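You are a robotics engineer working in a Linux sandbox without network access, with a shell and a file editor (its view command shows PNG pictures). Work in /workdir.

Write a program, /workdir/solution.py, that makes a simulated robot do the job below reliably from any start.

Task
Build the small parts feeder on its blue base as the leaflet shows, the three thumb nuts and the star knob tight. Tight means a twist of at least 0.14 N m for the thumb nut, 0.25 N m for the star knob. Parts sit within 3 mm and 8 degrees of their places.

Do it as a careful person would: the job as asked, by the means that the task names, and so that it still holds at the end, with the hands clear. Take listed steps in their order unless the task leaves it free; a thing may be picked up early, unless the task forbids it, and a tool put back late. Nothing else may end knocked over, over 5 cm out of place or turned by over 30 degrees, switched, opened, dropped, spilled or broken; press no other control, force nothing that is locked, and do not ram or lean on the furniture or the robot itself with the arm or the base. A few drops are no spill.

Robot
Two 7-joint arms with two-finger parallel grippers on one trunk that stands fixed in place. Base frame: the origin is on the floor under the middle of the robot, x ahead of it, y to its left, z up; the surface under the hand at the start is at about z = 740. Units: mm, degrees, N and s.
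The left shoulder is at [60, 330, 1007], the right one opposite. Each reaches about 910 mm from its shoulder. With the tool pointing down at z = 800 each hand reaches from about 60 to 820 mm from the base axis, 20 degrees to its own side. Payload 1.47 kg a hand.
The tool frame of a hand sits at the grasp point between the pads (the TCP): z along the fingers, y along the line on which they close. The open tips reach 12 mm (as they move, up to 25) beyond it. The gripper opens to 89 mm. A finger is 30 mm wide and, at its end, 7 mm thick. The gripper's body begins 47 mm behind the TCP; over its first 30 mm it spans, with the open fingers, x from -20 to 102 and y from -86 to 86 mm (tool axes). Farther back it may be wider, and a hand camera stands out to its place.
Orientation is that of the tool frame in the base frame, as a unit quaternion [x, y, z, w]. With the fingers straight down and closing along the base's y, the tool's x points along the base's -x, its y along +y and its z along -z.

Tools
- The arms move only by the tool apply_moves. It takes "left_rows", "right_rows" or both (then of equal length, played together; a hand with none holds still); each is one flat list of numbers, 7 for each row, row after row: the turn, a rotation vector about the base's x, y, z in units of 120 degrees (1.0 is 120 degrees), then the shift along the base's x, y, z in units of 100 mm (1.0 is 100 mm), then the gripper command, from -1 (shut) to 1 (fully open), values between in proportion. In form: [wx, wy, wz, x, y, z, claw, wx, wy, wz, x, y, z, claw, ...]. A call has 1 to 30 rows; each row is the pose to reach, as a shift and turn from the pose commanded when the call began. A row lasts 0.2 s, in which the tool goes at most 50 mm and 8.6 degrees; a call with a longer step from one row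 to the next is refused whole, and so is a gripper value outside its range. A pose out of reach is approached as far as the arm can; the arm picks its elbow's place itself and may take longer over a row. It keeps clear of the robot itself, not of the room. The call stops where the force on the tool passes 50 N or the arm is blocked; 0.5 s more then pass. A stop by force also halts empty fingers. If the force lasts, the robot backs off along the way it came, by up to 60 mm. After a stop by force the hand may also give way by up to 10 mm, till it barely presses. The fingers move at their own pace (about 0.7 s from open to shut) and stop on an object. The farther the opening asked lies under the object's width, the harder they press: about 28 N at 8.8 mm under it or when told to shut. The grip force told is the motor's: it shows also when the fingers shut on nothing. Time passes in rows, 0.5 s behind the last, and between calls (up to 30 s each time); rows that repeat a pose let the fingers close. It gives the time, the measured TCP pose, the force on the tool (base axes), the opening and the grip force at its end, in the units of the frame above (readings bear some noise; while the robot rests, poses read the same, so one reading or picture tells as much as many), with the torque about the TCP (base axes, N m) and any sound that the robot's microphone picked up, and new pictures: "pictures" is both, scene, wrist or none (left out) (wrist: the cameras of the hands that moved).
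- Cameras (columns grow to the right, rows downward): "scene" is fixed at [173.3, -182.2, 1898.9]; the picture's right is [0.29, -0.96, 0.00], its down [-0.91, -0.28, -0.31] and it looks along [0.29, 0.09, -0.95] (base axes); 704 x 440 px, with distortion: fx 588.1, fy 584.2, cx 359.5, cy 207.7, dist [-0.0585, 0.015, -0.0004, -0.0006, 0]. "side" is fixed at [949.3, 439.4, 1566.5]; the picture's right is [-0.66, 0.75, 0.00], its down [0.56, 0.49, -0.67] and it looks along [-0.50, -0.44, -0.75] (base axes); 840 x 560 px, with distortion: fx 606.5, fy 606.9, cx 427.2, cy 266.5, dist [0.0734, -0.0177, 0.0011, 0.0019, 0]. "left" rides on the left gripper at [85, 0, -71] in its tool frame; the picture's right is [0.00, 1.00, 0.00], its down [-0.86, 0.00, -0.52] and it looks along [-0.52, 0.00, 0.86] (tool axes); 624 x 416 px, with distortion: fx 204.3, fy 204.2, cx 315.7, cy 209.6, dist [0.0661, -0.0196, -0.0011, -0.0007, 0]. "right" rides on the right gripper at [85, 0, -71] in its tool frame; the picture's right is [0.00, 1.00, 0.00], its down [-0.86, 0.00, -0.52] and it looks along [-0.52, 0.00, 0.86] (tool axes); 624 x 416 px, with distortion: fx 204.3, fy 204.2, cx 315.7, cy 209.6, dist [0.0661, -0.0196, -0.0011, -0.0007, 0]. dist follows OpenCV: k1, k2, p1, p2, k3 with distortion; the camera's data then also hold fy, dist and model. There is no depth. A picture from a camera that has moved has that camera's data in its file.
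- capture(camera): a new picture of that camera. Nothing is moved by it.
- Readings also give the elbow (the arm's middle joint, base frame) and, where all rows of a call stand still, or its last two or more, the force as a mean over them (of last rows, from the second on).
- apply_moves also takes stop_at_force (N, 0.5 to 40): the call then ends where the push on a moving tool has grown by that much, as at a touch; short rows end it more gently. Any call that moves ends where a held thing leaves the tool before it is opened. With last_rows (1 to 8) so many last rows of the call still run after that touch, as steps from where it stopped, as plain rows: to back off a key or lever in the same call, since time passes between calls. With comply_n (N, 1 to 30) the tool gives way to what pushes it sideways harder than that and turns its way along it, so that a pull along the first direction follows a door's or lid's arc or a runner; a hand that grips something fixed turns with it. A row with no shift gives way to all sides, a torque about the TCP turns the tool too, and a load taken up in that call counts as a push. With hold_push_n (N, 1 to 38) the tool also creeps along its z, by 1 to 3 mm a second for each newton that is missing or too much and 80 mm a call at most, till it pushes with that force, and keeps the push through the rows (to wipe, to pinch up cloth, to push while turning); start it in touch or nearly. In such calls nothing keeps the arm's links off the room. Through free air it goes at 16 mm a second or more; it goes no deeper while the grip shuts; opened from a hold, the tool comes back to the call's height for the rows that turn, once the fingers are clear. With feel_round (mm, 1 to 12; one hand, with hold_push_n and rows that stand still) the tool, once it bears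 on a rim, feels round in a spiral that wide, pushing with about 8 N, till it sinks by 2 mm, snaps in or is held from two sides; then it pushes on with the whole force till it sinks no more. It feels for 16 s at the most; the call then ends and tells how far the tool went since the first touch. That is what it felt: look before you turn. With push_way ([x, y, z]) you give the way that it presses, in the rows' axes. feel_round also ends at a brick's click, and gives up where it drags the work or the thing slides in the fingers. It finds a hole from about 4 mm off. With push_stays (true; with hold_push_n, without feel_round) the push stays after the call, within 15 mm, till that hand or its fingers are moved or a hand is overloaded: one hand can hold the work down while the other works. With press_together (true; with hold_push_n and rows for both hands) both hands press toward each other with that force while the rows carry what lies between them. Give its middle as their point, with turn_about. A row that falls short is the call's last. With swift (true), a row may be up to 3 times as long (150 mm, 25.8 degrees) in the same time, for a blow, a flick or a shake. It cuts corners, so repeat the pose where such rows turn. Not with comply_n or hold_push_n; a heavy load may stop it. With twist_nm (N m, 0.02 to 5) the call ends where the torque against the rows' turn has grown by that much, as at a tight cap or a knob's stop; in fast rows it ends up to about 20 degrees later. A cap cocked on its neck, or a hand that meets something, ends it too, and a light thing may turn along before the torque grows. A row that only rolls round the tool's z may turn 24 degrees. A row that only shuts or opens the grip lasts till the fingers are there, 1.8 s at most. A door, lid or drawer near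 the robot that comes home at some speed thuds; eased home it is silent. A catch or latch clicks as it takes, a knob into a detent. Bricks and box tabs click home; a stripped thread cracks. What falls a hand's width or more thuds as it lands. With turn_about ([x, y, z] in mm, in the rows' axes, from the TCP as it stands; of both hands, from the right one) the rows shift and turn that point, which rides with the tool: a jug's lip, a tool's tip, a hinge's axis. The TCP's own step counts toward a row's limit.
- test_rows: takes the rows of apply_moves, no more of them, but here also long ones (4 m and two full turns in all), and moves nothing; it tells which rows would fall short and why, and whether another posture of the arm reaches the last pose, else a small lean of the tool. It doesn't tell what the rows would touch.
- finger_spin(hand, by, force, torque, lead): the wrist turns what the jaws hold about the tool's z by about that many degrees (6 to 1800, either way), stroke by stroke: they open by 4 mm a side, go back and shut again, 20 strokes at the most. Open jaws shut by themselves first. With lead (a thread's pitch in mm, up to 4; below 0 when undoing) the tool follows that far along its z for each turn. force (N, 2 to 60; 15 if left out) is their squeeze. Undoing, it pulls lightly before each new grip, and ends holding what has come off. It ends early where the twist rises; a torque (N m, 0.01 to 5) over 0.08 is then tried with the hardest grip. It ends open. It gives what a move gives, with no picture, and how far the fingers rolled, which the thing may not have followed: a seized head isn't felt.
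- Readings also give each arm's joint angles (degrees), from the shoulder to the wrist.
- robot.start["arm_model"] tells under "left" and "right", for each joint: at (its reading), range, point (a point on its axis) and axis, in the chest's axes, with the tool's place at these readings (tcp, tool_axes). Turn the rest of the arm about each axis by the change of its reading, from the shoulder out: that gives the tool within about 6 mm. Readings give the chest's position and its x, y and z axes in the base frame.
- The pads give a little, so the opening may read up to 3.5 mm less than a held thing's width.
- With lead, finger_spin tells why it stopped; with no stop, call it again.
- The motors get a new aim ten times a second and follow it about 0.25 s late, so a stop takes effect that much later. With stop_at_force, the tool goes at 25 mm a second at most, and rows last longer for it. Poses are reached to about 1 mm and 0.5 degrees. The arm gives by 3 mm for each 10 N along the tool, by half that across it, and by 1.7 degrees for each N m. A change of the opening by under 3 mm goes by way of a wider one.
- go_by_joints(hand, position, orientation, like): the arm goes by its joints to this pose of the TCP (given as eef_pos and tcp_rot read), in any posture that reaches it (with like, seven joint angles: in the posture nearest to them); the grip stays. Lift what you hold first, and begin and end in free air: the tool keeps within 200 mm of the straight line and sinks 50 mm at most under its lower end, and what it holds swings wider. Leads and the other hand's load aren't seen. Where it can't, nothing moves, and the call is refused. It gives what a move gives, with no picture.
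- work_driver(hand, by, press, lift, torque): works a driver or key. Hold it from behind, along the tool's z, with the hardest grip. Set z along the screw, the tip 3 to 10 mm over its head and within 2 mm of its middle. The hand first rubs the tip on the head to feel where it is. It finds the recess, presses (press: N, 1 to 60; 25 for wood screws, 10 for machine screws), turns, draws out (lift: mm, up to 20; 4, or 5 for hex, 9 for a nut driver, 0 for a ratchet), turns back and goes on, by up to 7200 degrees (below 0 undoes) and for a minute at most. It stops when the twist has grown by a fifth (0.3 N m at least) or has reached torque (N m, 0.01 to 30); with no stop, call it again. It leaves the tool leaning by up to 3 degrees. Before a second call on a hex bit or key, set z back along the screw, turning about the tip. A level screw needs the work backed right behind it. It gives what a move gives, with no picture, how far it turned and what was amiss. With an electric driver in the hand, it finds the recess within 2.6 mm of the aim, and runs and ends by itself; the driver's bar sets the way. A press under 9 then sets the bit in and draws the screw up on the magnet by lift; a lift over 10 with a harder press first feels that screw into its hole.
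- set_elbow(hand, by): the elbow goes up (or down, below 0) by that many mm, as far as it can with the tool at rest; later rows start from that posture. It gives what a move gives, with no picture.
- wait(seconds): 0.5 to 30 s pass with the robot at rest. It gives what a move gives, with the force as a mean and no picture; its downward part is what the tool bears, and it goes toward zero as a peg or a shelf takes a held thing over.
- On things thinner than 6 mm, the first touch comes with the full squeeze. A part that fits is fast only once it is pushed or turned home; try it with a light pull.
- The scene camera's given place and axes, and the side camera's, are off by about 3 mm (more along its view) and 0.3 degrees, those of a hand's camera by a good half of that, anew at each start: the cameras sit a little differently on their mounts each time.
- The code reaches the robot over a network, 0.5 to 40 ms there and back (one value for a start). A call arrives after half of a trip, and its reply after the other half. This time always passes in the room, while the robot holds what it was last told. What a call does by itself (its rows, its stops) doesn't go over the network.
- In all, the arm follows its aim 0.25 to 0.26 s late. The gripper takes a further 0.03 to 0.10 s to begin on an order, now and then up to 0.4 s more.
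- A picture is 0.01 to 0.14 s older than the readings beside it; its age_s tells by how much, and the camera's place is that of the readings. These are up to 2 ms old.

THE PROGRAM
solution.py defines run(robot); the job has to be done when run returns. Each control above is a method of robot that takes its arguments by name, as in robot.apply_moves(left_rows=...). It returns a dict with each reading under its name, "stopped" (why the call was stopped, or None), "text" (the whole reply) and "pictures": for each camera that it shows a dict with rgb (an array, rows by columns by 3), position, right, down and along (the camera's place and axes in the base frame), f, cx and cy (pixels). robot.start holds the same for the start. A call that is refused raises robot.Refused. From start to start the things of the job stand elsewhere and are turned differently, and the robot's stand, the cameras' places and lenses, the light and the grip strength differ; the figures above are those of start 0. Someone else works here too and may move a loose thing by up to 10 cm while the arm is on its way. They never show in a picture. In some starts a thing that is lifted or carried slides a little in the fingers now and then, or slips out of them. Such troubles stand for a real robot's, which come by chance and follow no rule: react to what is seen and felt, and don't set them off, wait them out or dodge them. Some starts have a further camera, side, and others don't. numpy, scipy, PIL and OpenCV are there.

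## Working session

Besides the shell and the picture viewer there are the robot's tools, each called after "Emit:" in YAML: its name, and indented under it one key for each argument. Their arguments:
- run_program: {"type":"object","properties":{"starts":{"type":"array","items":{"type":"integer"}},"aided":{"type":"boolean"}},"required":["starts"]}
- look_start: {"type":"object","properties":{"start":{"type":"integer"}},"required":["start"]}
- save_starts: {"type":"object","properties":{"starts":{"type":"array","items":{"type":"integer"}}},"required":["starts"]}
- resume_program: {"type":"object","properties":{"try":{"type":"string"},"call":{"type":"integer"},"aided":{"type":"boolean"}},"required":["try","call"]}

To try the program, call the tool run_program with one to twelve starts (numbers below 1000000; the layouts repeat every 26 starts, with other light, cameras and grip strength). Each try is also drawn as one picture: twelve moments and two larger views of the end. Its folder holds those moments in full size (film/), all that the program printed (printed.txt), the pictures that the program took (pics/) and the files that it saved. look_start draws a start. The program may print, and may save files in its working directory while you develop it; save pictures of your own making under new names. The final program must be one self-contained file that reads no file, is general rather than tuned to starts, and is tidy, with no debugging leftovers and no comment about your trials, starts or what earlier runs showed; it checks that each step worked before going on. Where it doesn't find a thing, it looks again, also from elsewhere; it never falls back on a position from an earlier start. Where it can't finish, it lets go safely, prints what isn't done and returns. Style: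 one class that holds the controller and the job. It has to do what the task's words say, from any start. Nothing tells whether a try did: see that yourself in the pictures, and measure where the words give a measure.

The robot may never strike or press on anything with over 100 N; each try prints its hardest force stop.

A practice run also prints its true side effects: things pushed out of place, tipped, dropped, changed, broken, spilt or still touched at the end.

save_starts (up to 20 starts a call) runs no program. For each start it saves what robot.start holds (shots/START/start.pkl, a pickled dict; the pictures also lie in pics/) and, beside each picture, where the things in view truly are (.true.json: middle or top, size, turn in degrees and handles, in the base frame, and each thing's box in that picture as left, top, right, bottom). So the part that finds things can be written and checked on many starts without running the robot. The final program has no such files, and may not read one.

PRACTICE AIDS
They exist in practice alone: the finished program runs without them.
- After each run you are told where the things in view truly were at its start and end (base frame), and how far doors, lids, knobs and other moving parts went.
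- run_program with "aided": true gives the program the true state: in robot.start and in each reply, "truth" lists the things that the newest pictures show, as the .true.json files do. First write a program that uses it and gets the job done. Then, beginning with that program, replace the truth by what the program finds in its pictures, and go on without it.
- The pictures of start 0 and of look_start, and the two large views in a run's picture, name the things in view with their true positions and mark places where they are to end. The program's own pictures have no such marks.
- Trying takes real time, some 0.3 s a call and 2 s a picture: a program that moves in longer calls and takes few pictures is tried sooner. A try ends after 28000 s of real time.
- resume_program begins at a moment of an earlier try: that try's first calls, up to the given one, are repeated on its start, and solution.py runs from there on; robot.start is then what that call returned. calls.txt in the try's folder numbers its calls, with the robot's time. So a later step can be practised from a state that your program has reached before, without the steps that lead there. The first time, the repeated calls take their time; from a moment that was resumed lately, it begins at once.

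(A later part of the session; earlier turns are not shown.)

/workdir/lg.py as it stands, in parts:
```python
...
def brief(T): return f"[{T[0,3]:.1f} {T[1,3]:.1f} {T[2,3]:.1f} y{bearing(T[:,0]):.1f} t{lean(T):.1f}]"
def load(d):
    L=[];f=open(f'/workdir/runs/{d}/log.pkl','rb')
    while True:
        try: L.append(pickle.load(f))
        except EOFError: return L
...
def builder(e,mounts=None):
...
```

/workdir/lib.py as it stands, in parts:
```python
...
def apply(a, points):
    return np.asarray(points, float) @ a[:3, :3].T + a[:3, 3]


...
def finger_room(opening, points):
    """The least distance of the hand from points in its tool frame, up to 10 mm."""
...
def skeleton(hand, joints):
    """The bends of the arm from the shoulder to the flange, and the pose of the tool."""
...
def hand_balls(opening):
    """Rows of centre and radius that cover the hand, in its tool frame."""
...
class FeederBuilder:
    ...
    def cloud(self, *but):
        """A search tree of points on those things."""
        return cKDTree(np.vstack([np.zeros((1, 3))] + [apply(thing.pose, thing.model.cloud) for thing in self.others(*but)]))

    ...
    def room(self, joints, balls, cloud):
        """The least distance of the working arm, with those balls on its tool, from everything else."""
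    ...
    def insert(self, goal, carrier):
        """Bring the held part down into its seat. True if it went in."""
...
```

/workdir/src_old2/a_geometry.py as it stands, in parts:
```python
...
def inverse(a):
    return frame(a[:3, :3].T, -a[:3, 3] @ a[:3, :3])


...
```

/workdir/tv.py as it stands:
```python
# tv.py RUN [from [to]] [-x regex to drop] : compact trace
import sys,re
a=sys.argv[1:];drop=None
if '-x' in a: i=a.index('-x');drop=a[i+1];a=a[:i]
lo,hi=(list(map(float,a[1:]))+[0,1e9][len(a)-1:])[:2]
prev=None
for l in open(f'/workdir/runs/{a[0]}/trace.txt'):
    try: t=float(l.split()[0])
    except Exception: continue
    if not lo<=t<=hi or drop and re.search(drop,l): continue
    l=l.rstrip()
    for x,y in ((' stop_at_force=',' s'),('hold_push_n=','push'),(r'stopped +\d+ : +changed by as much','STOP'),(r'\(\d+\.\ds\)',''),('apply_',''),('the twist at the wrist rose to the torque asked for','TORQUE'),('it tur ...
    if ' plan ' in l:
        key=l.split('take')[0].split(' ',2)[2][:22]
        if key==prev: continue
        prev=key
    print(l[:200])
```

```bash
cd /workdir && export OMP_NUM_THREADS=1 OPENBLAS_NUM_THREADS=1 && python3 tv.py 018_start45 860 960 -x "hold_push|twist" | cut -c1-260; cat z1.py; cat lg.py
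```

```text
865 #586 inspect nut left 3v q1.53[586.1 16.3 740.0 y172.1 t0.0] truth d[0.1 0.2 0.4] y-37.0 t0 
865 #586 plan nut REST left c6.3 w19 take[586.1 16.3 771.3 y-7.9 t180.0] o33 leave[586.1 16.1 771.8 y-0.0 t180.0] o33 goal[586.1 16.1 740.5 y180.0 t0.0] 
882 #596 pick nut True o19.4 g26.0 F[0.5 0.1 -1.2] held d[0 -0.3 -0.2] t0/0 
884 #599 sight [-0.5 -0.1 0 0 0.3 0 ] o19.4 held d[-0.9 0.2 0.3] t0/0 
893 #606 set_down True 
907 #615 inspect nut left 3v q1.56[586.9 15.8 740.0 y8.8 t0.0] truth d[-0.1 -0.1 0.4] y-30.0 t0 
907 #615 plan nut REST left c7.8 w19 take[586.9 15.8 771.3 y-111.2 t180.0] o27 leave[586.1 16.1 771.8 y180.0 t180.0] o33 goal[586.1 16.1 740.5 y-60.0 t0.0] 
923 #624 pick nut True o19.2 g25.8 F[0.2 -0.3 0.0] held d[0.5 0 0.6] t0/0 
926 #627 sight [-0.3 -0.1 0 0 0.3 0 ] o19.2 held d[0.3 0 0.6] t1/0 
934 #634 set_down True 
934 #634 plan nut REST left c6.9 w19 take[586.0 15.8 772.0 y120.2 t180.0] o33 leave[586.1 16.1 771.8 y-0.0 t180.0] o33 goal[586.1 16.1 740.5 y180.0 t0.0] 
949 #643 inspect nut left 3v q1.87[585.8 15.6 740.0 y-35.1 t0.0] truth d[-0.1 -0.3 0.4] y-98.0 t0 
949 #643 plan nut REST left c7.4 w19 take[585.8 15.6 771.3 y144.9 t180.0] o33 leave[586.1 16.1 771.8 y-0.0 t180.0] o33 goal[586.1 16.1 740.5 y180.0 t0.0] 
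import sys
from lg import *
L=load(sys.argv[1]);a,b=map(int,sys.argv[2:4]);names=sys.argv[4:] or ['plate']
for i in range(a,b):
    e=L[i];r=e['r'];k=e['k']
    if e['n']=='capture': print(i,'capture');continue
    h=k.get('hand') or ('left' if 'left_rows' in k else 'right')
    rows=np.reshape(k[h+'_rows'],(-1,7)) if e['n']=='apply_moves' else None
    tr=[(x['centre'],x['yaw'],x['tilt']) for x in r.get('truth') or [] if any(x['name'].endswith(n) for n in names)]
    print(i,e['n'][:5],r['t'],'' if rows is None else f"{len(rows)}r {(rows[-1]*[120,120,120,100,100,100,1]).round(2)}",{a:v for a,v in k.items() if a in('twist_nm','stop_at_force','hold_push_n')},r[h+'_eef_pos'],'o',r[h+'_opening'],'g',r[h+'_grip_force'],'F',r[h+'_wrist_force'],'j',r[h+'_joint angles'][6],str(r['stopped'] or '')[:60],tr)
from lib import *
import pickle,sys,os,time
np.set_printoptions(suppress=True,precision=2,linewidth=200)
def brief(T): return f"[{T[0,3]:.1f} {T[1,3]:.1f} {T[2,3]:.1f} y{bearing(T[:,0]):.1f} t{lean(T):.1f}]"
def load(d):
    L=[];f=open(f'/workdir/runs/{d}/log.pkl','rb')
    while True:
        try: L.append(pickle.load(f))
        except EOFError: return L
def rgb(e): return cv2.imdecode(e['pic']['png'],1)
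class R:
    Refused=KeyError
def builder(e,mounts=None):
    st=e['state'];r=R();r.start=dict(st['reading'],pictures={c:0 for c in st['mounts']})
    b=FeederBuilder(r)
    for k,v in st.items():
        if k not in('things','held','reading'): setattr(b,k,v)
    if mounts: b.mounts=mounts
    b.things=[Record(**t,model=SHAPES[t['name']]) for t in st['things']]
    for t in b.things:
        if getattr(t,'step',None) is not None: t.step=STEPS[t.step]
    b.base=b.things[0] if b.things else None;b.held=None if st['held'] is None else b.things[st['held']]
    return b
def view(e,mounts=None,tints=None):
    b=builder(e,mounts);cam=e['k']['camera']
    b.robot.capture=lambda camera:dict(pictures={camera:dict(e['pic'],rgb=rgb(e))})
    v=b.picture(cam);raw=v.rgb
    v=develop(v,(tints or b.tints)[cam]);v.raw=raw;return v
def caps(L,a=0,b=10**9): return [i for i,e in enumerate(L) if e['n']=='capture' and a<=i<b]
def draw(v,items,centre=None,half=70,size=400,blockers=()):
    H,W=v.free.shape
    if centre is None: x0,y0,k=0,0,size/H;out=cv2.resize(v.raw,None,fx=k,fy=k,interpolation=cv2.INTER_CUBIC)
    else:
        c,r,d=project(v,np.array([centre],float));h=half*v.focal/d[0];x0,y0,k=c[0]-h,r[0]-h,size/2/h
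        out=cv2.warpAffine(v.raw,np.array([[k,0,-k*(x0-.5)-.5],[0,k,-k*(y0-.5)-.5]]),(size,size),flags=cv2.INTER_CUBIC)
    for (m,P),col in zip(items,[(255,0,0),(0,255,0),(255,0,255),(0,255,255),(255,255,0)]*9):
        E=seen_edges(m,apply(inverse(P),v.pose[:3,3]),blockers,P)
        c,r,_=project(v,apply(P,E[:,:3]))
        for x,y in zip(c,r): cv2.circle(out,(int(((x-x0+.5)*k-.5)*16),int(((y-y0+.5)*k-.5)*16)),14,col,-1,cv2.LINE_AA,4)
    return out
def sheet(ims,name,cols=3,labels=None):
    ims=[i.copy() for i in ims]
    for i,l in zip(ims,labels or []): cv2.putText(i,str(l),(4,16),0,.55,(255,255,0),1,cv2.LINE_AA)
    h=max(i.shape[0] for i in ims);w=max(i.shape[1] for i in ims)
    ims=[np.pad(i,((0,h-i.shape[0]),(0,w-i.shape[1]),(0,0))) for i in ims]
    while len(ims)%cols: ims.append(ims[0]*0)
    cv2.imwrite(f'/workdir/v/{name}.png',np.vstack([np.hstack(ims[i:i+cols]) for i in range(0,len(ims),cols)])[...,::-1])
```

```bash
cd /workdir && export OMP_NUM_THREADS=1 OPENBLAS_NUM_THREADS=1 && python3 z1.py 018_start28 914 990 bowl cone | grep -v capture | cut -c1-250 | awk 'NR%2==0' | head -40; python3 z1.py 018_start28 1150 1170 bowl cone | grep -v capture | cut -c1-250; grep -n "cone\|bowl" src/a_geometry.py
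```

```text
916 go_by 1552.1  {} [440.8, 91.3, 905.2] o 88.4 g 0.0 F [-0.3, 0.0, 0.2] j 93.3  [([455.0, -84.0, 890.0], -89.0, 0), ([459.0, 74.0, 749.0], 114.0, 0)]
919 go_by 1556.5  {} [367.8, 126.4, 881.9] o 88.4 g 0.0 F [-0.9, 0.8, -0.1] j 12.8  [([455.0, -84.0, 890.0], -89.0, 0), ([459.0, 74.0, 749.0], 114.0, 0)]
922 go_by 1561.6  {} [458.6, 73.9, 862.5] o 88.4 g 0.1 F [0.5, 0.0, -0.1] j -53.2  [([455.0, -84.0, 890.0], -89.0, 0), ([459.0, 74.0, 749.0], 114.0, 0)]
925 apply 1563.6 3r [  0.    -0.    -0.     0.     0.   -68.     0.53] {} [457.8, 77.3, 797.3] o 67.9 g 0.0 F [0.7, 6.2, 3.4] j -51.7  [([454.0, -82.0, 893.0], -90.0, 9), ([459.0, 74.0, 749.0], 114.0, 0)]
927 apply 1565.5 1r [ 0.    0.   -0.    0.04 -2.34 -1.55  0.53] {} [457.8, 76.8, 786.8] o 67.9 g 0.0 F [0.9, 8.3, 2.6] j -51.3  [([454.0, -79.0, 896.0], -90.0, 16), ([459.0, 74.0, 749.0], 114.0, 0)]
929 apply 1567.6 1r [0.   0.   0.   0.   0.   0.   0.53] {} [460.2, 79.5, 782.9] o 67.9 g 0.1 F [0.5, 3.7, 1.8] j -50.8  [([457.0, -76.0, 895.0], -89.0, 17), ([459.0, 74.0, 749.0], 114.0, 0)]
931 apply 1569.9 3r [ 0.    0.    0.    0.    0.   78.    0.53] {} [460.1, 78.4, 877.7] o 67.9 g 0.1 F [0.4, 0.8, -0.4] j -51.8  [([455.0, -84.0, 890.0], -90.0, 0), ([459.0, 74.0, 749.0], 114.0, 0)]
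933 apply 1574.4 1r [0. 0. 0. 0. 0. 0. 1.] {} [488.9, 103.0, 882.0] o 88.6 g 0.1 F [-0.5, 0.7, 0.1] j -43.5  [([455.0, -84.0, 890.0], -90.0, 0), ([459.0, 74.0, 749.0], 114.0, 0)]
936 apply 1578.9 1r [0. 0. 0. 0. 0. 0. 1.] {} [313.0, 67.8, 891.0] o 88.6 g 0.2 F [0.5, -0.6, -0.2] j -77.8  [([455.0, -84.0, 890.0], -90.0, 0), ([459.0, 74.0, 749.0], 114.0, 0)]
939 go_by 1585.4  {} [249.9, -519.6, 1049.8] o 88.6 g 0.0 F [-0.4, 0.2, -0.1] j 0.6  [([455.0, -84.0, 890.0], -90.0, 0), ([459.0, 74.0, 749.0], 114.0, 0)]
941 apply 1589.5 1r [-0. -0. -0.  0.  0.  0.  1.] {} [458.7, 74.2, 863.7] o 88.9 g 0.1 F [-0.2, 1.4, -0.1] j 119.8  [([455.0, -84.0, 890.0], -90.0, 0), ([459.0, 74.0, 749.0], 114.0, 0)]
944 apply 1592.0 3r [  0.    -0.    -0.     0.     0.   -10.     0.53] {'stop_at_force': 8} [460.8, 77.7, 786.2] o 67.9 g 0.1 F [1.1, 5.5, 2.9] j 118.8  [([458.0, -76.0, 899.0], -89.0, 22), ([459.0, 74.0, 749.0], 114.0, 0)]
946 apply 1594.2 1r [0.   0.   0.   0.   0.   0.   0.53] {} [462.0, 79.5, 775.0] o 67.9 g 0.0 F [0.0, 3.5, 0.4] j 117.7  [([457.0, -76.0, 896.0], -91.0, 18), ([459.0, 74.0, 749.0], 114.0, 0)]
948 apply 1596.5 3r [ 0.    0.    0.    0.    0.   78.    0.53] {} [461.5, 78.0, 871.9] o 67.9 g 0.2 F [0.3, -0.3, 0.0] j 118.0  [([455.0, -84.0, 890.0], -92.0, 0), ([459.0, 74.0, 749.0], 114.0, 0)]
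950 apply 1601.1 1r [0. 0. 0. 0. 0. 0. 1.] {} [482.4, 108.6, 882.3] o 89.0 g 0.0 F [0.5, 0.2, -0.7] j 129.2  [([455.0, -84.0, 890.0], -92.0, 0), ([459.0, 74.0, 749.0], 114.0, 0)]
953 apply 1604.3 1r [0. 0. 0. 0. 0. 0. 1.] {} [377.5, 54.7, 882.2] o 89.0 g 0.0 F [-0.2, 0.0, 0.1] j 143.2  [([455.0, -84.0, 890.0], -92.0, 0), ([459.0, 74.0, 749.0], 114.0, 0)]
956 apply 1608.5 1r [-0. -0. -0.  0.  0.  0.  1.] {} [458.9, 74.5, 872.2] o 89.0 g 0.1 F [0.4, 0.0, 0.2] j 147.2  [([455.0, -84.0, 890.0], -92.0, 0), ([459.0, 74.0, 749.0], 114.0, 0)]
959 apply 1611.1 3r [ -0.    -0.    -0.     0.     0.   -10.     0.53] {'stop_at_force': 8} [459.9, 74.4, 783.5] o 68.0 g 0.1 F [1.0, 1.8, 2.8] j 148.5  [([458.0, -76.0, 897.0], -87.0, 19), ([459.0, 74.0, 749.0], 114.0, 0)]
961 apply 1613.3 4r [  0.     0.    -0.     0.01  -0.01 -18.     0.53] {'stop_at_force': 8} [457.9, 75.0, 763.4] o 68.0 g 0.1 F [0.1, 0.4, 0.7] j 149.6  [([460.0, -83.0, 893.0], -80.0, 8), ([459.0, 74.0, 749.0], 114.0, 0)]
963 apply 1614.8 1r [ 0.    0.   -0.    0.6   0.47 -0.08  0.53] {} [458.3, 74.4, 764.2] o 68.0 g 0.1 F [-0.5, -1.0, 0.4] j 149.6  [([451.0, -85.0, 891.0], -79.0, 7), ([459.0, 74.0, 749.0], 114.0, 0)]
965 apply 1617.6 4r [-0.  0. -0.  0.  0. 12. -1.] {'stop_at_force': 25} [458.1, 74.5, 776.0] o 53.9 g 21.8 F [0.5, 0.4, -0.9] j 149.3  [([451.0, -85.0, 891.0], -79.0, 7), ([458.0, 74.0, 761.0], 114.0, 0)]
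967 go_by 1621.0  {} [418.2, 100.4, 1035.4] o 53.9 g 22.1 F [-0.1, 0.6, 0.0] j 146.5  [([451.0, -85.0, 891.0], -79.0, 7), ([418.0, 100.0, 1020.0], 114.0, 0)]
969 apply 1623.2 1r [-0. -0.  0.  0.  0.  0. -1.] {} [460.8, -81.1, 965.8] o 53.9 g 21.6 F [0.2, -0.3, -0.4] j 135.4  [([451.0, -85.0, 891.0], -79.0, 7), ([461.0, -81.0, 951.0], 92.0, 0)]
972 apply 1625.5 3r [  0.   0.   0.   0.   0. -12.  -1.] {'stop_at_force': 4} [461.0, -80.2, 938.1] o 53.9 g 21.5 F [0.8, -0.2, -1.0] j 135.3  [([451.0, -85.0, 891.0], -79.0, 7), ([461.0, -80.0, 923.0], 92.0, 0)]
975 go_by 1627.4  {} [460.7, -80.2, 936.4] o 53.9 g 22.0 F [0.5, -0.2, 0.4] j 135.6  [([451.0, -85.0, 891.0], -79.0, 7), ([460.0, -80.0, 921.0], 92.0, 1)]
977 apply 1638.4 30r [-0.  0.  0.  0.  0.  0. -1.] {'hold_push_n': 4} [460.8, -81.0, 901.6] o 53.9 g 21.5 F [-1.4, 0.4, 3.3] j 135.9  [([451.0, -84.0, 891.0], -80.0, 7), ([461.0, -81.0, 886.0], 93.0, 1)]
979 apply 1641.7 1r [ 0.  0.  0.  0.  0.  0. -1.] {} [459.9, -80.6, 937.0] o 53.9 g 21.8 F [-0.5, -0.1, -1.0] j 136.0  [([451.0, -84.0, 891.0], -80.0, 7), ([460.0, -81.0, 922.0], 93.0, 1)]
982 apply 1647.2 21r [ -0.   -0.    0.    0.    0.  -41.5  -1. ] {'stop_at_force': 3} [460.3, -80.1, 901.8] o 53.9 g 21.7 F [0.2, 0.7, 0.8] j 135.9 stopped in row 19 (left hand): the force on the tool changed [([451.0, -84.0, 891.0], -80.0, 7), ([460
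984 apply 1656.3 10r [ 0.    0.    0.    0.    0.   37.47 -1.  ] {} [460.1, -80.8, 937.7] o 53.9 g 21.8 F [0.4, -0.1, -0.6] j 136.4  [([451.0, -84.0, 891.0], -80.0, 7), ([460.0, -81.0, 922.0], 93.0, 0)]
987 go_by 1658.3  {} [460.2, -79.6, 936.0] o 53.9 g 21.6 F [0.3, -0.7, -0.9] j 136.3  [([451.0, -84.0, 891.0], -80.0, 7), ([460.0, -80.0, 921.0], 93.0, 0)]
989 apply 1669.3 30r [ 0.  0. -0.  0.  0.  0. -1.] {'hold_push_n': 4} [459.5, -80.0, 901.6] o 53.9 g 22.1 F [-0.8, 0.4, 4.9] j 136.5  [([451.0, -84.0, 891.0], -81.0, 7), ([460.0, -80.0, 886.0], 93.0, 1)]
1150 apply 1970.3 30r [-0. -0.  0.  0.  0.  0. -1.] {'hold_push_n': 4} [461.0, -80.2, 898.3] o 53.9 g 21.7 F [-1.8, -0.2, 4.0] j 79.3  [([455.0, -85.0, 892.0], -79.0, 1), ([461.0, -80.0, 883.0], 32.0, 1)]
1151 apply 1976.8 30r [-0.  0. -0.  0.  0.  0. -1.] {'hold_push_n': 4} [460.9, -79.7, 898.0] o 53.9 g 22.4 F [-1.6, -0.2, 4.5] j 79.0  [([455.0, -85.0, 892.0], -82.0, 1), ([460.0, -80.0, 883.0], 32.0, 1)]
1152 apply 1978.2 4r [ 0.  0.  0.  0.  0.  0. -1.] {'hold_push_n': 6} [460.9, -79.7, 898.0] o 53.9 g 21.9 F [-1.2, 0.4, 6.2] j 79.0  [([455.0, -85.0, 892.0], -82.0, 1), ([460.0, -80.0, 883.0], 32.0, 1)]
1153 apply 1978.9 1r [ 0.   0.   0.   0.   0.   1.8 -1. ] {} [460.9, -79.7, 898.0] o 53.9 g 21.9 F [-0.7, -1.9, 3.0] j 79.0  [([455.0, -85.0, 892.0], -82.0, 1), ([460.0, -80.0, 883.0], 32.0, 1)]
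1154 apply 1979.9 1r [0.   0.   0.   0.   0.   0.   0.53] {} [460.9, -79.7, 897.1] o 68.2 g 0.1 F [0.5, -0.4, 0.3] j 79.1  [([455.0, -85.0, 892.0], -82.0, 1), ([460.0, -80.0, 883.0], 32.0, 1)]
1155 apply 1981.0 3r [ 0.    0.    0.   -0.19 -0.13 18.    0.53] {} [460.6, -79.6, 915.0] o 68.2 g 0.0 F [0.3, -0.5, 0.0] j 78.9  [([455.0, -85.0, 892.0], -82.0, 1), ([460.0, -80.0, 883.0], 32.0, 1)]
1156 apply 1982.0 2r [ 0.    0.    0.    0.    0.   30.    0.53] {} [460.9, -80.0, 944.5] o 68.2 g 0.2 F [-0.1, 1.1, -0.1] j 78.7  [([455.0, -85.0, 892.0], -82.0, 1), ([460.0, -80.0, 883.0], 32.0, 1)]
1157 go_by 1984.6  {} [388.4, -99.0, 971.0] o 68.2 g 0.0 F [0.3, -0.5, 0.6] j 96.1  [([455.0, -85.0, 892.0], -82.0, 1), ([460.0, -80.0, 883.0], 32.0, 1)]
1158 apply 1985.5 1r [0. 0. 0. 0. 0. 0. 1.] {} [388.4, -99.1, 971.1] o 88.5 g 0.1 F [-0.3, 0.7, 0.5] j 96.1  [([455.0, -85.0, 892.0], -82.0, 1), ([460.0, -80.0, 883.0], 32.0, 1)]
1160 go_by 1988.9  {} [433.1, -138.8, 954.6] o 88.5 g 0.0 F [-0.2, -0.5, 0.9] j 51.3  [([455.0, -85.0, 892.0], -82.0, 1), ([460.0, -80.0, 883.0], 32.0, 1)]
1161 apply 1989.6 1r [0. 0. 0. 0. 0. 0. 1.] {} [433.1, -138.9, 954.6] o 88.5 g 0.1 F [0.5, 0.1, 0.0] j 51.3  [([455.0, -85.0, 892.0], -82.0, 1), ([460.0, -80.0, 883.0], 32.0, 1)]
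1163 go_by 1991.4  {} [434.0, -137.8, 956.6] o 88.5 g 0.0 F [1.6, 0.8, 0.4] j 51.2  [([455.0, -85.0, 892.0], -82.0, 1), ([460.0, -80.0, 883.0], 32.0, 1)]
1164 apply 1992.2 1r [0. 0. 0. 0. 0. 0. 1.] {} [433.9, -137.9, 956.4] o 88.5 g 0.1 F [0.2, 0.1, 0.5] j 51.2  [([455.0, -85.0, 892.0], -82.0, 1), ([460.0, -80.0, 883.0], 32.0, 1)]
1166 go_by 1994.9  {} [378.9, -58.2, 957.3] o 88.5 g 0.1 F [-0.6, -0.9, -0.5] j 95.7  [([455.0, -85.0, 892.0], -82.0, 1), ([460.0, -80.0, 883.0], 32.0, 1)]
1167 apply 1995.6 1r [0. 0. 0. 0. 0. 0. 1.] {} [378.9, -57.9, 957.0] o 88.5 g 0.0 F [-0.4, -0.5, 0.7] j 95.5  [([455.0, -85.0, 892.0], -82.0, 1), ([460.0, -80.0, 883.0], 32.0, 1)]
1169 go_by 1999.0  {} [378.9, -58.0, 957.0] o 88.5 g 0.0 F [-0.9, -0.8, -0.5] j 95.5  [([455.0, -85.0, 892.0], -82.0, 1), ([460.0, -80.0, 883.0], 32.0, 1)]
116:    """A tube about z, or a cone if its outer radius at the top differs."""
323:    "feeder bowl": shape(
332:    "centre cone": shape(
```

```bash
cd /workdir && export OMP_NUM_THREADS=1 OPENBLAS_NUM_THREADS=1 && python3 z1.py 018_start45 604 622 plate | cut -c1-250
```

```text
604 apply 891.8 3r [ 0.    0.    0.    0.14  0.04 18.   -0.26] {} [586.8, 16.5, 789.3] o 33.7 g 0.0 F [0.3, -0.1, 0.1] j 29.2  [([669.0, -97.0, 871.0], -103.0, 0)]
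605 apply 893.1 4r [ 0.    0.    0.    0.    0.   90.   -0.26] {} [586.4, 14.4, 878.8] o 33.7 g 0.1 F [0.4, 0.4, 0.0] j 29.7  [([669.0, -97.0, 871.0], -103.0, 0)]
606 go_by 897.6  {} [607.9, 52.7, 882.7] o 33.7 g 0.1 F [0.0, 0.7, 0.4] j 42.0  [([669.0, -97.0, 871.0], -103.0, 0)]
607 apply 898.7 1r [0. 0. 0. 0. 0. 0. 1.] {} [608.0, 52.4, 882.2] o 88.9 g 0.1 F [1.0, 1.0, -0.7] j 42.0  [([669.0, -97.0, 871.0], -103.0, 0)]
608 capture
609 go_by 901.7  {} [512.0, -59.9, 882.4] o 88.9 g 0.2 F [-0.2, 0.4, 0.5] j 8.7  [([669.0, -97.0, 871.0], -103.0, 0)]
610 apply 902.4 1r [0. 0. 0. 0. 0. 0. 1.] {} [512.3, -59.7, 882.3] o 88.9 g 0.0 F [-0.2, 0.4, -0.4] j 8.8  [([669.0, -97.0, 871.0], -103.0, 0)]
611 capture
612 go_by 906.6  {} [566.9, 27.5, 881.7] o 88.9 g 0.0 F [0.0, 0.2, -1.2] j -75.8  [([669.0, -97.0, 871.0], -103.0, 0)]
613 apply 907.4 1r [0. 0. 0. 0. 0. 0. 1.] {} [566.9, 27.1, 881.8] o 88.9 g 0.1 F [0.7, -0.2, -0.1] j -75.2  [([669.0, -97.0, 871.0], -103.0, 0)]
614 capture
615 go_by 915.0  {} [586.7, 15.7, 866.9] o 88.9 g 0.1 F [0.1, 0.2, 0.2] j -80.1  [([675.0, -96.0, 873.0], -106.0, 0)]
616 apply 915.7 1r [ 0.  0. -0.  0.  0.  0.  1.] {} [586.9, 15.7, 867.0] o 88.9 g 0.0 F [0.7, 0.8, -0.2] j -80.2  [([675.0, -96.0, 873.0], -106.0, 0)]
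617 capture
618 apply 917.1 3r [  0.     0.    -0.     0.     0.   -68.    -0.39] {} [588.1, 14.4, 799.8] o 27.2 g 0.1 F [0.6, -0.9, 0.2] j -79.9  [([675.0, -96.0, 873.0], -106.0, 0)]
619 apply 918.2 3r [  0.     0.    -0.     0.     0.   -10.    -0.39] {'stop_at_force': 8} [587.0, 15.0, 789.5] o 27.2 g 0.0 F [-0.2, -0.6, -0.2] j -79.8  [([675.0, -96.0, 873.0], -106.0, 0)]
620 apply 919.6 4r [  0.     0.    -0.     0.     0.   -18.    -0.39] {'stop_at_force': 8} [586.7, 16.0, 770.7] o 26.5 g 0.0 F [-0.6, 0.4, -0.2] j -79.8  [([675.0, -96.0, 873.0], -106.0, 0)]
621 apply 920.5 1r [ 0.  0. -0.  0.  0.  0. -1.] {} [586.5, 15.8, 771.3] o 19.2 g 25.7 F [-0.2, -0.2, 0.0] j -79.8  [([675.0, -96.0, 873.0], -106.0, 0)]
```

```bash
cd /workdir && export OMP_NUM_THREADS=1 OPENBLAS_NUM_THREADS=1 && cat > /tmp/a1.py <<'E'
import sys; sys.path.insert(0,'/workdir')
from lg import *
L=load('018_start45')
for i in (612,613,615,616):
    r=L[i]['r'];print(i,r['t'],r['left_joint angles'],r['left_tcp_rot'],r['left_elbow'],r['right_eef_pos'],[ (x['name'].split()[-1],x['centre'],x['yaw'],x['tilt']) for x in r['truth'] if x['name'].split()[-1] in('base','pack','plate','coil')])
    if i==615: print(L[i]['k'],r['text'][:600])
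b=builder(L[614]);b.claw['left']=89
q0=np.array(L[613]['r']['left_joint angles']);q1=np.array(L[615]['r']['left_joint angles'])
cl=b.cloud()
for f in np.linspace(0,1,9):
    q=q0+(q1-q0)*f;T=skeleton('left',q)[1]
    print(f,brief(T),round(b.room(q,hand_balls(89),cl),1),round(finger_room(89,apply(inverse(T),cl.data)),1))
E
python3 /tmp/a1.py
```

```text
612 906.6 [61.0, 27.6, -46.5, 113.2, -100.1, -23.6, -75.8] [0.251, 0.906, -0.091, 0.327] [175.1, 199.6, 1250.6] [249.8, -520.3, 1049.8] [('base', [665.0, -97.0, 757.0], -102.0, 0), ('coil', [668.0, -98.0, 797.0], 78.0, 0), ('pack', [632.0, -137.0, 808.0], 138.0, 0), ('pack', [652.0, -46.0, 808.0], 18.0, 0), ('pack', [721.0, -109.0, 808.0], -102.0, 0), ('plate', [669.0, -97.0, 871.0], -103.0, 0)]
613 907.4 [61.2, 27.8, -46.7, 112.9, -100.4, -23.7, -75.2] [0.251, 0.907, -0.091, 0.327] [176.0, 201.3, 1251.1] [249.7, -520.3, 1049.9] [('base', [665.0, -97.0, 757.0], -102.0, 0), ('coil', [668.0, -98.0, 797.0], 78.0, 0), ('pack', [632.0, -137.0, 808.0], 138.0, 0), ('pack', [652.0, -46.0, 808.0], 18.0, 0), ('pack', [721.0, -109.0, 808.0], -102.0, 0), ('plate', [669.0, -97.0, 871.0], -103.0, 0)]
615 915.0 [30.1, 33.1, 0.8, 87.9, -0.2, 59.0, -80.1] [-0.566, 0.824, -0.001, -0.001] [236.8, 229.3, 1224.5] [249.7, -520.3, 1049.9] [('base', [665.0, -97.0, 757.0], -102.0, 0), ('coil', [668.0, -98.0, 797.0], 78.0, 0), ('pack', [634.0, -135.0, 809.0], 138.0, 5), ('pack', [658.0, -45.0, 810.0], 18.0, 8), ('pack', [724.0, -110.0, 809.0], -102.0, 4), ('plate', [675.0, -96.0, 873.0], -106.0, 0)]
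{'hand': 'left', 'position': [586.8792293374894, 15.817394619722798, 867.29485844314], 'like': [32.09112604553726, 33.08412835068982, -1.6354906522584491, 87.89151272013352, 1.0331483100856187, 59.04117772365218, -81.0], 'orientation': [-0.5650452030745153, 0.8250599461364774, 4.0794533076825286e-05, 4.5820945804459516e-05]} t: 915.0
left_eef_pos: [586.7, 15.7, 866.9]
left_tcp_rot: [-0.566, 0.824, -0.001, -0.001]
left_wrist_force: [0.1, 0.2, 0.2]
left_ft_torque: [0.01, 0.02, 0.02]
left_opening: 88.9
left_grip_force: 0.1
left_joint angles: [30.1, 33.1, 0.8, 87.9, -0.2, 59.0, -80.1]
left_elbow: [236.8, 229.3, 1224.5]
right_eef_pos: [249.7, -520.3, 1049.9]
right_tcp_rot: [0.924, -0.382, 0.001, 0.0]
right_wrist_force: [0.4, -0.2, 0.0]
right_ft_torque: [-0.03, -0.03, 0.02]
right_opening: 33.8
right_grip_force: 0.1
right_joint angles: [-44.4, -42.0, -0.5, 138.7, -0.3, 83.1, 0.2]
right_elbow: [-53.3, -220.7, 1258.9]
ches
616 915.7 [30.1, 33.1, 0.8, 87.9, -0.3, 59.0, -80.2] [-0.565, 0.825, -0.001, -0.002] [236.8, 229.3, 1224.5] [249.7, -520.3, 1049.8] [('base', [665.0, -97.0, 757.0], -102.0, 0), ('coil', [668.0, -98.0, 797.0], 78.0, 0), ('pack', [634.0, -135.0, 809.0], 138.0, 5), ('pack', [658.0, -45.0, 810.0], 18.0, 8), ('pack', [724.0, -110.0, 809.0], -102.0, 4), ('plate', [675.0, -96.0, 873.0], -106.0, 0)]
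0.0 [567.0 27.1 881.8 y149.1 t140.3] 23.4 10.0
0.125 [619.8 14.1 903.0 y164.1 t133.3] 30.4 10.0
0.25 [661.4 15.8 920.0 y-177.4 t129.6] 40.5 10.0
0.375 [689.0 27.9 927.8 y-158.5 t129.5] 50.1 10.0
0.5 [700.5 43.8 924.2 y-142.7 t133.4] 56.7 10.0
0.625 [694.8 55.9 910.3 y-131.0 t141.0] 43.7 10.0
0.75 [672.3 57.5 890.8 y-122.5 t151.7] 27.2 10.0
0.875 [635.1 44.3 873.4 y-116.1 t165.0] 16.1 10.0
1.0 [586.9 15.7 867.0 y-111.0 t179.7] 18.9 10.0
```

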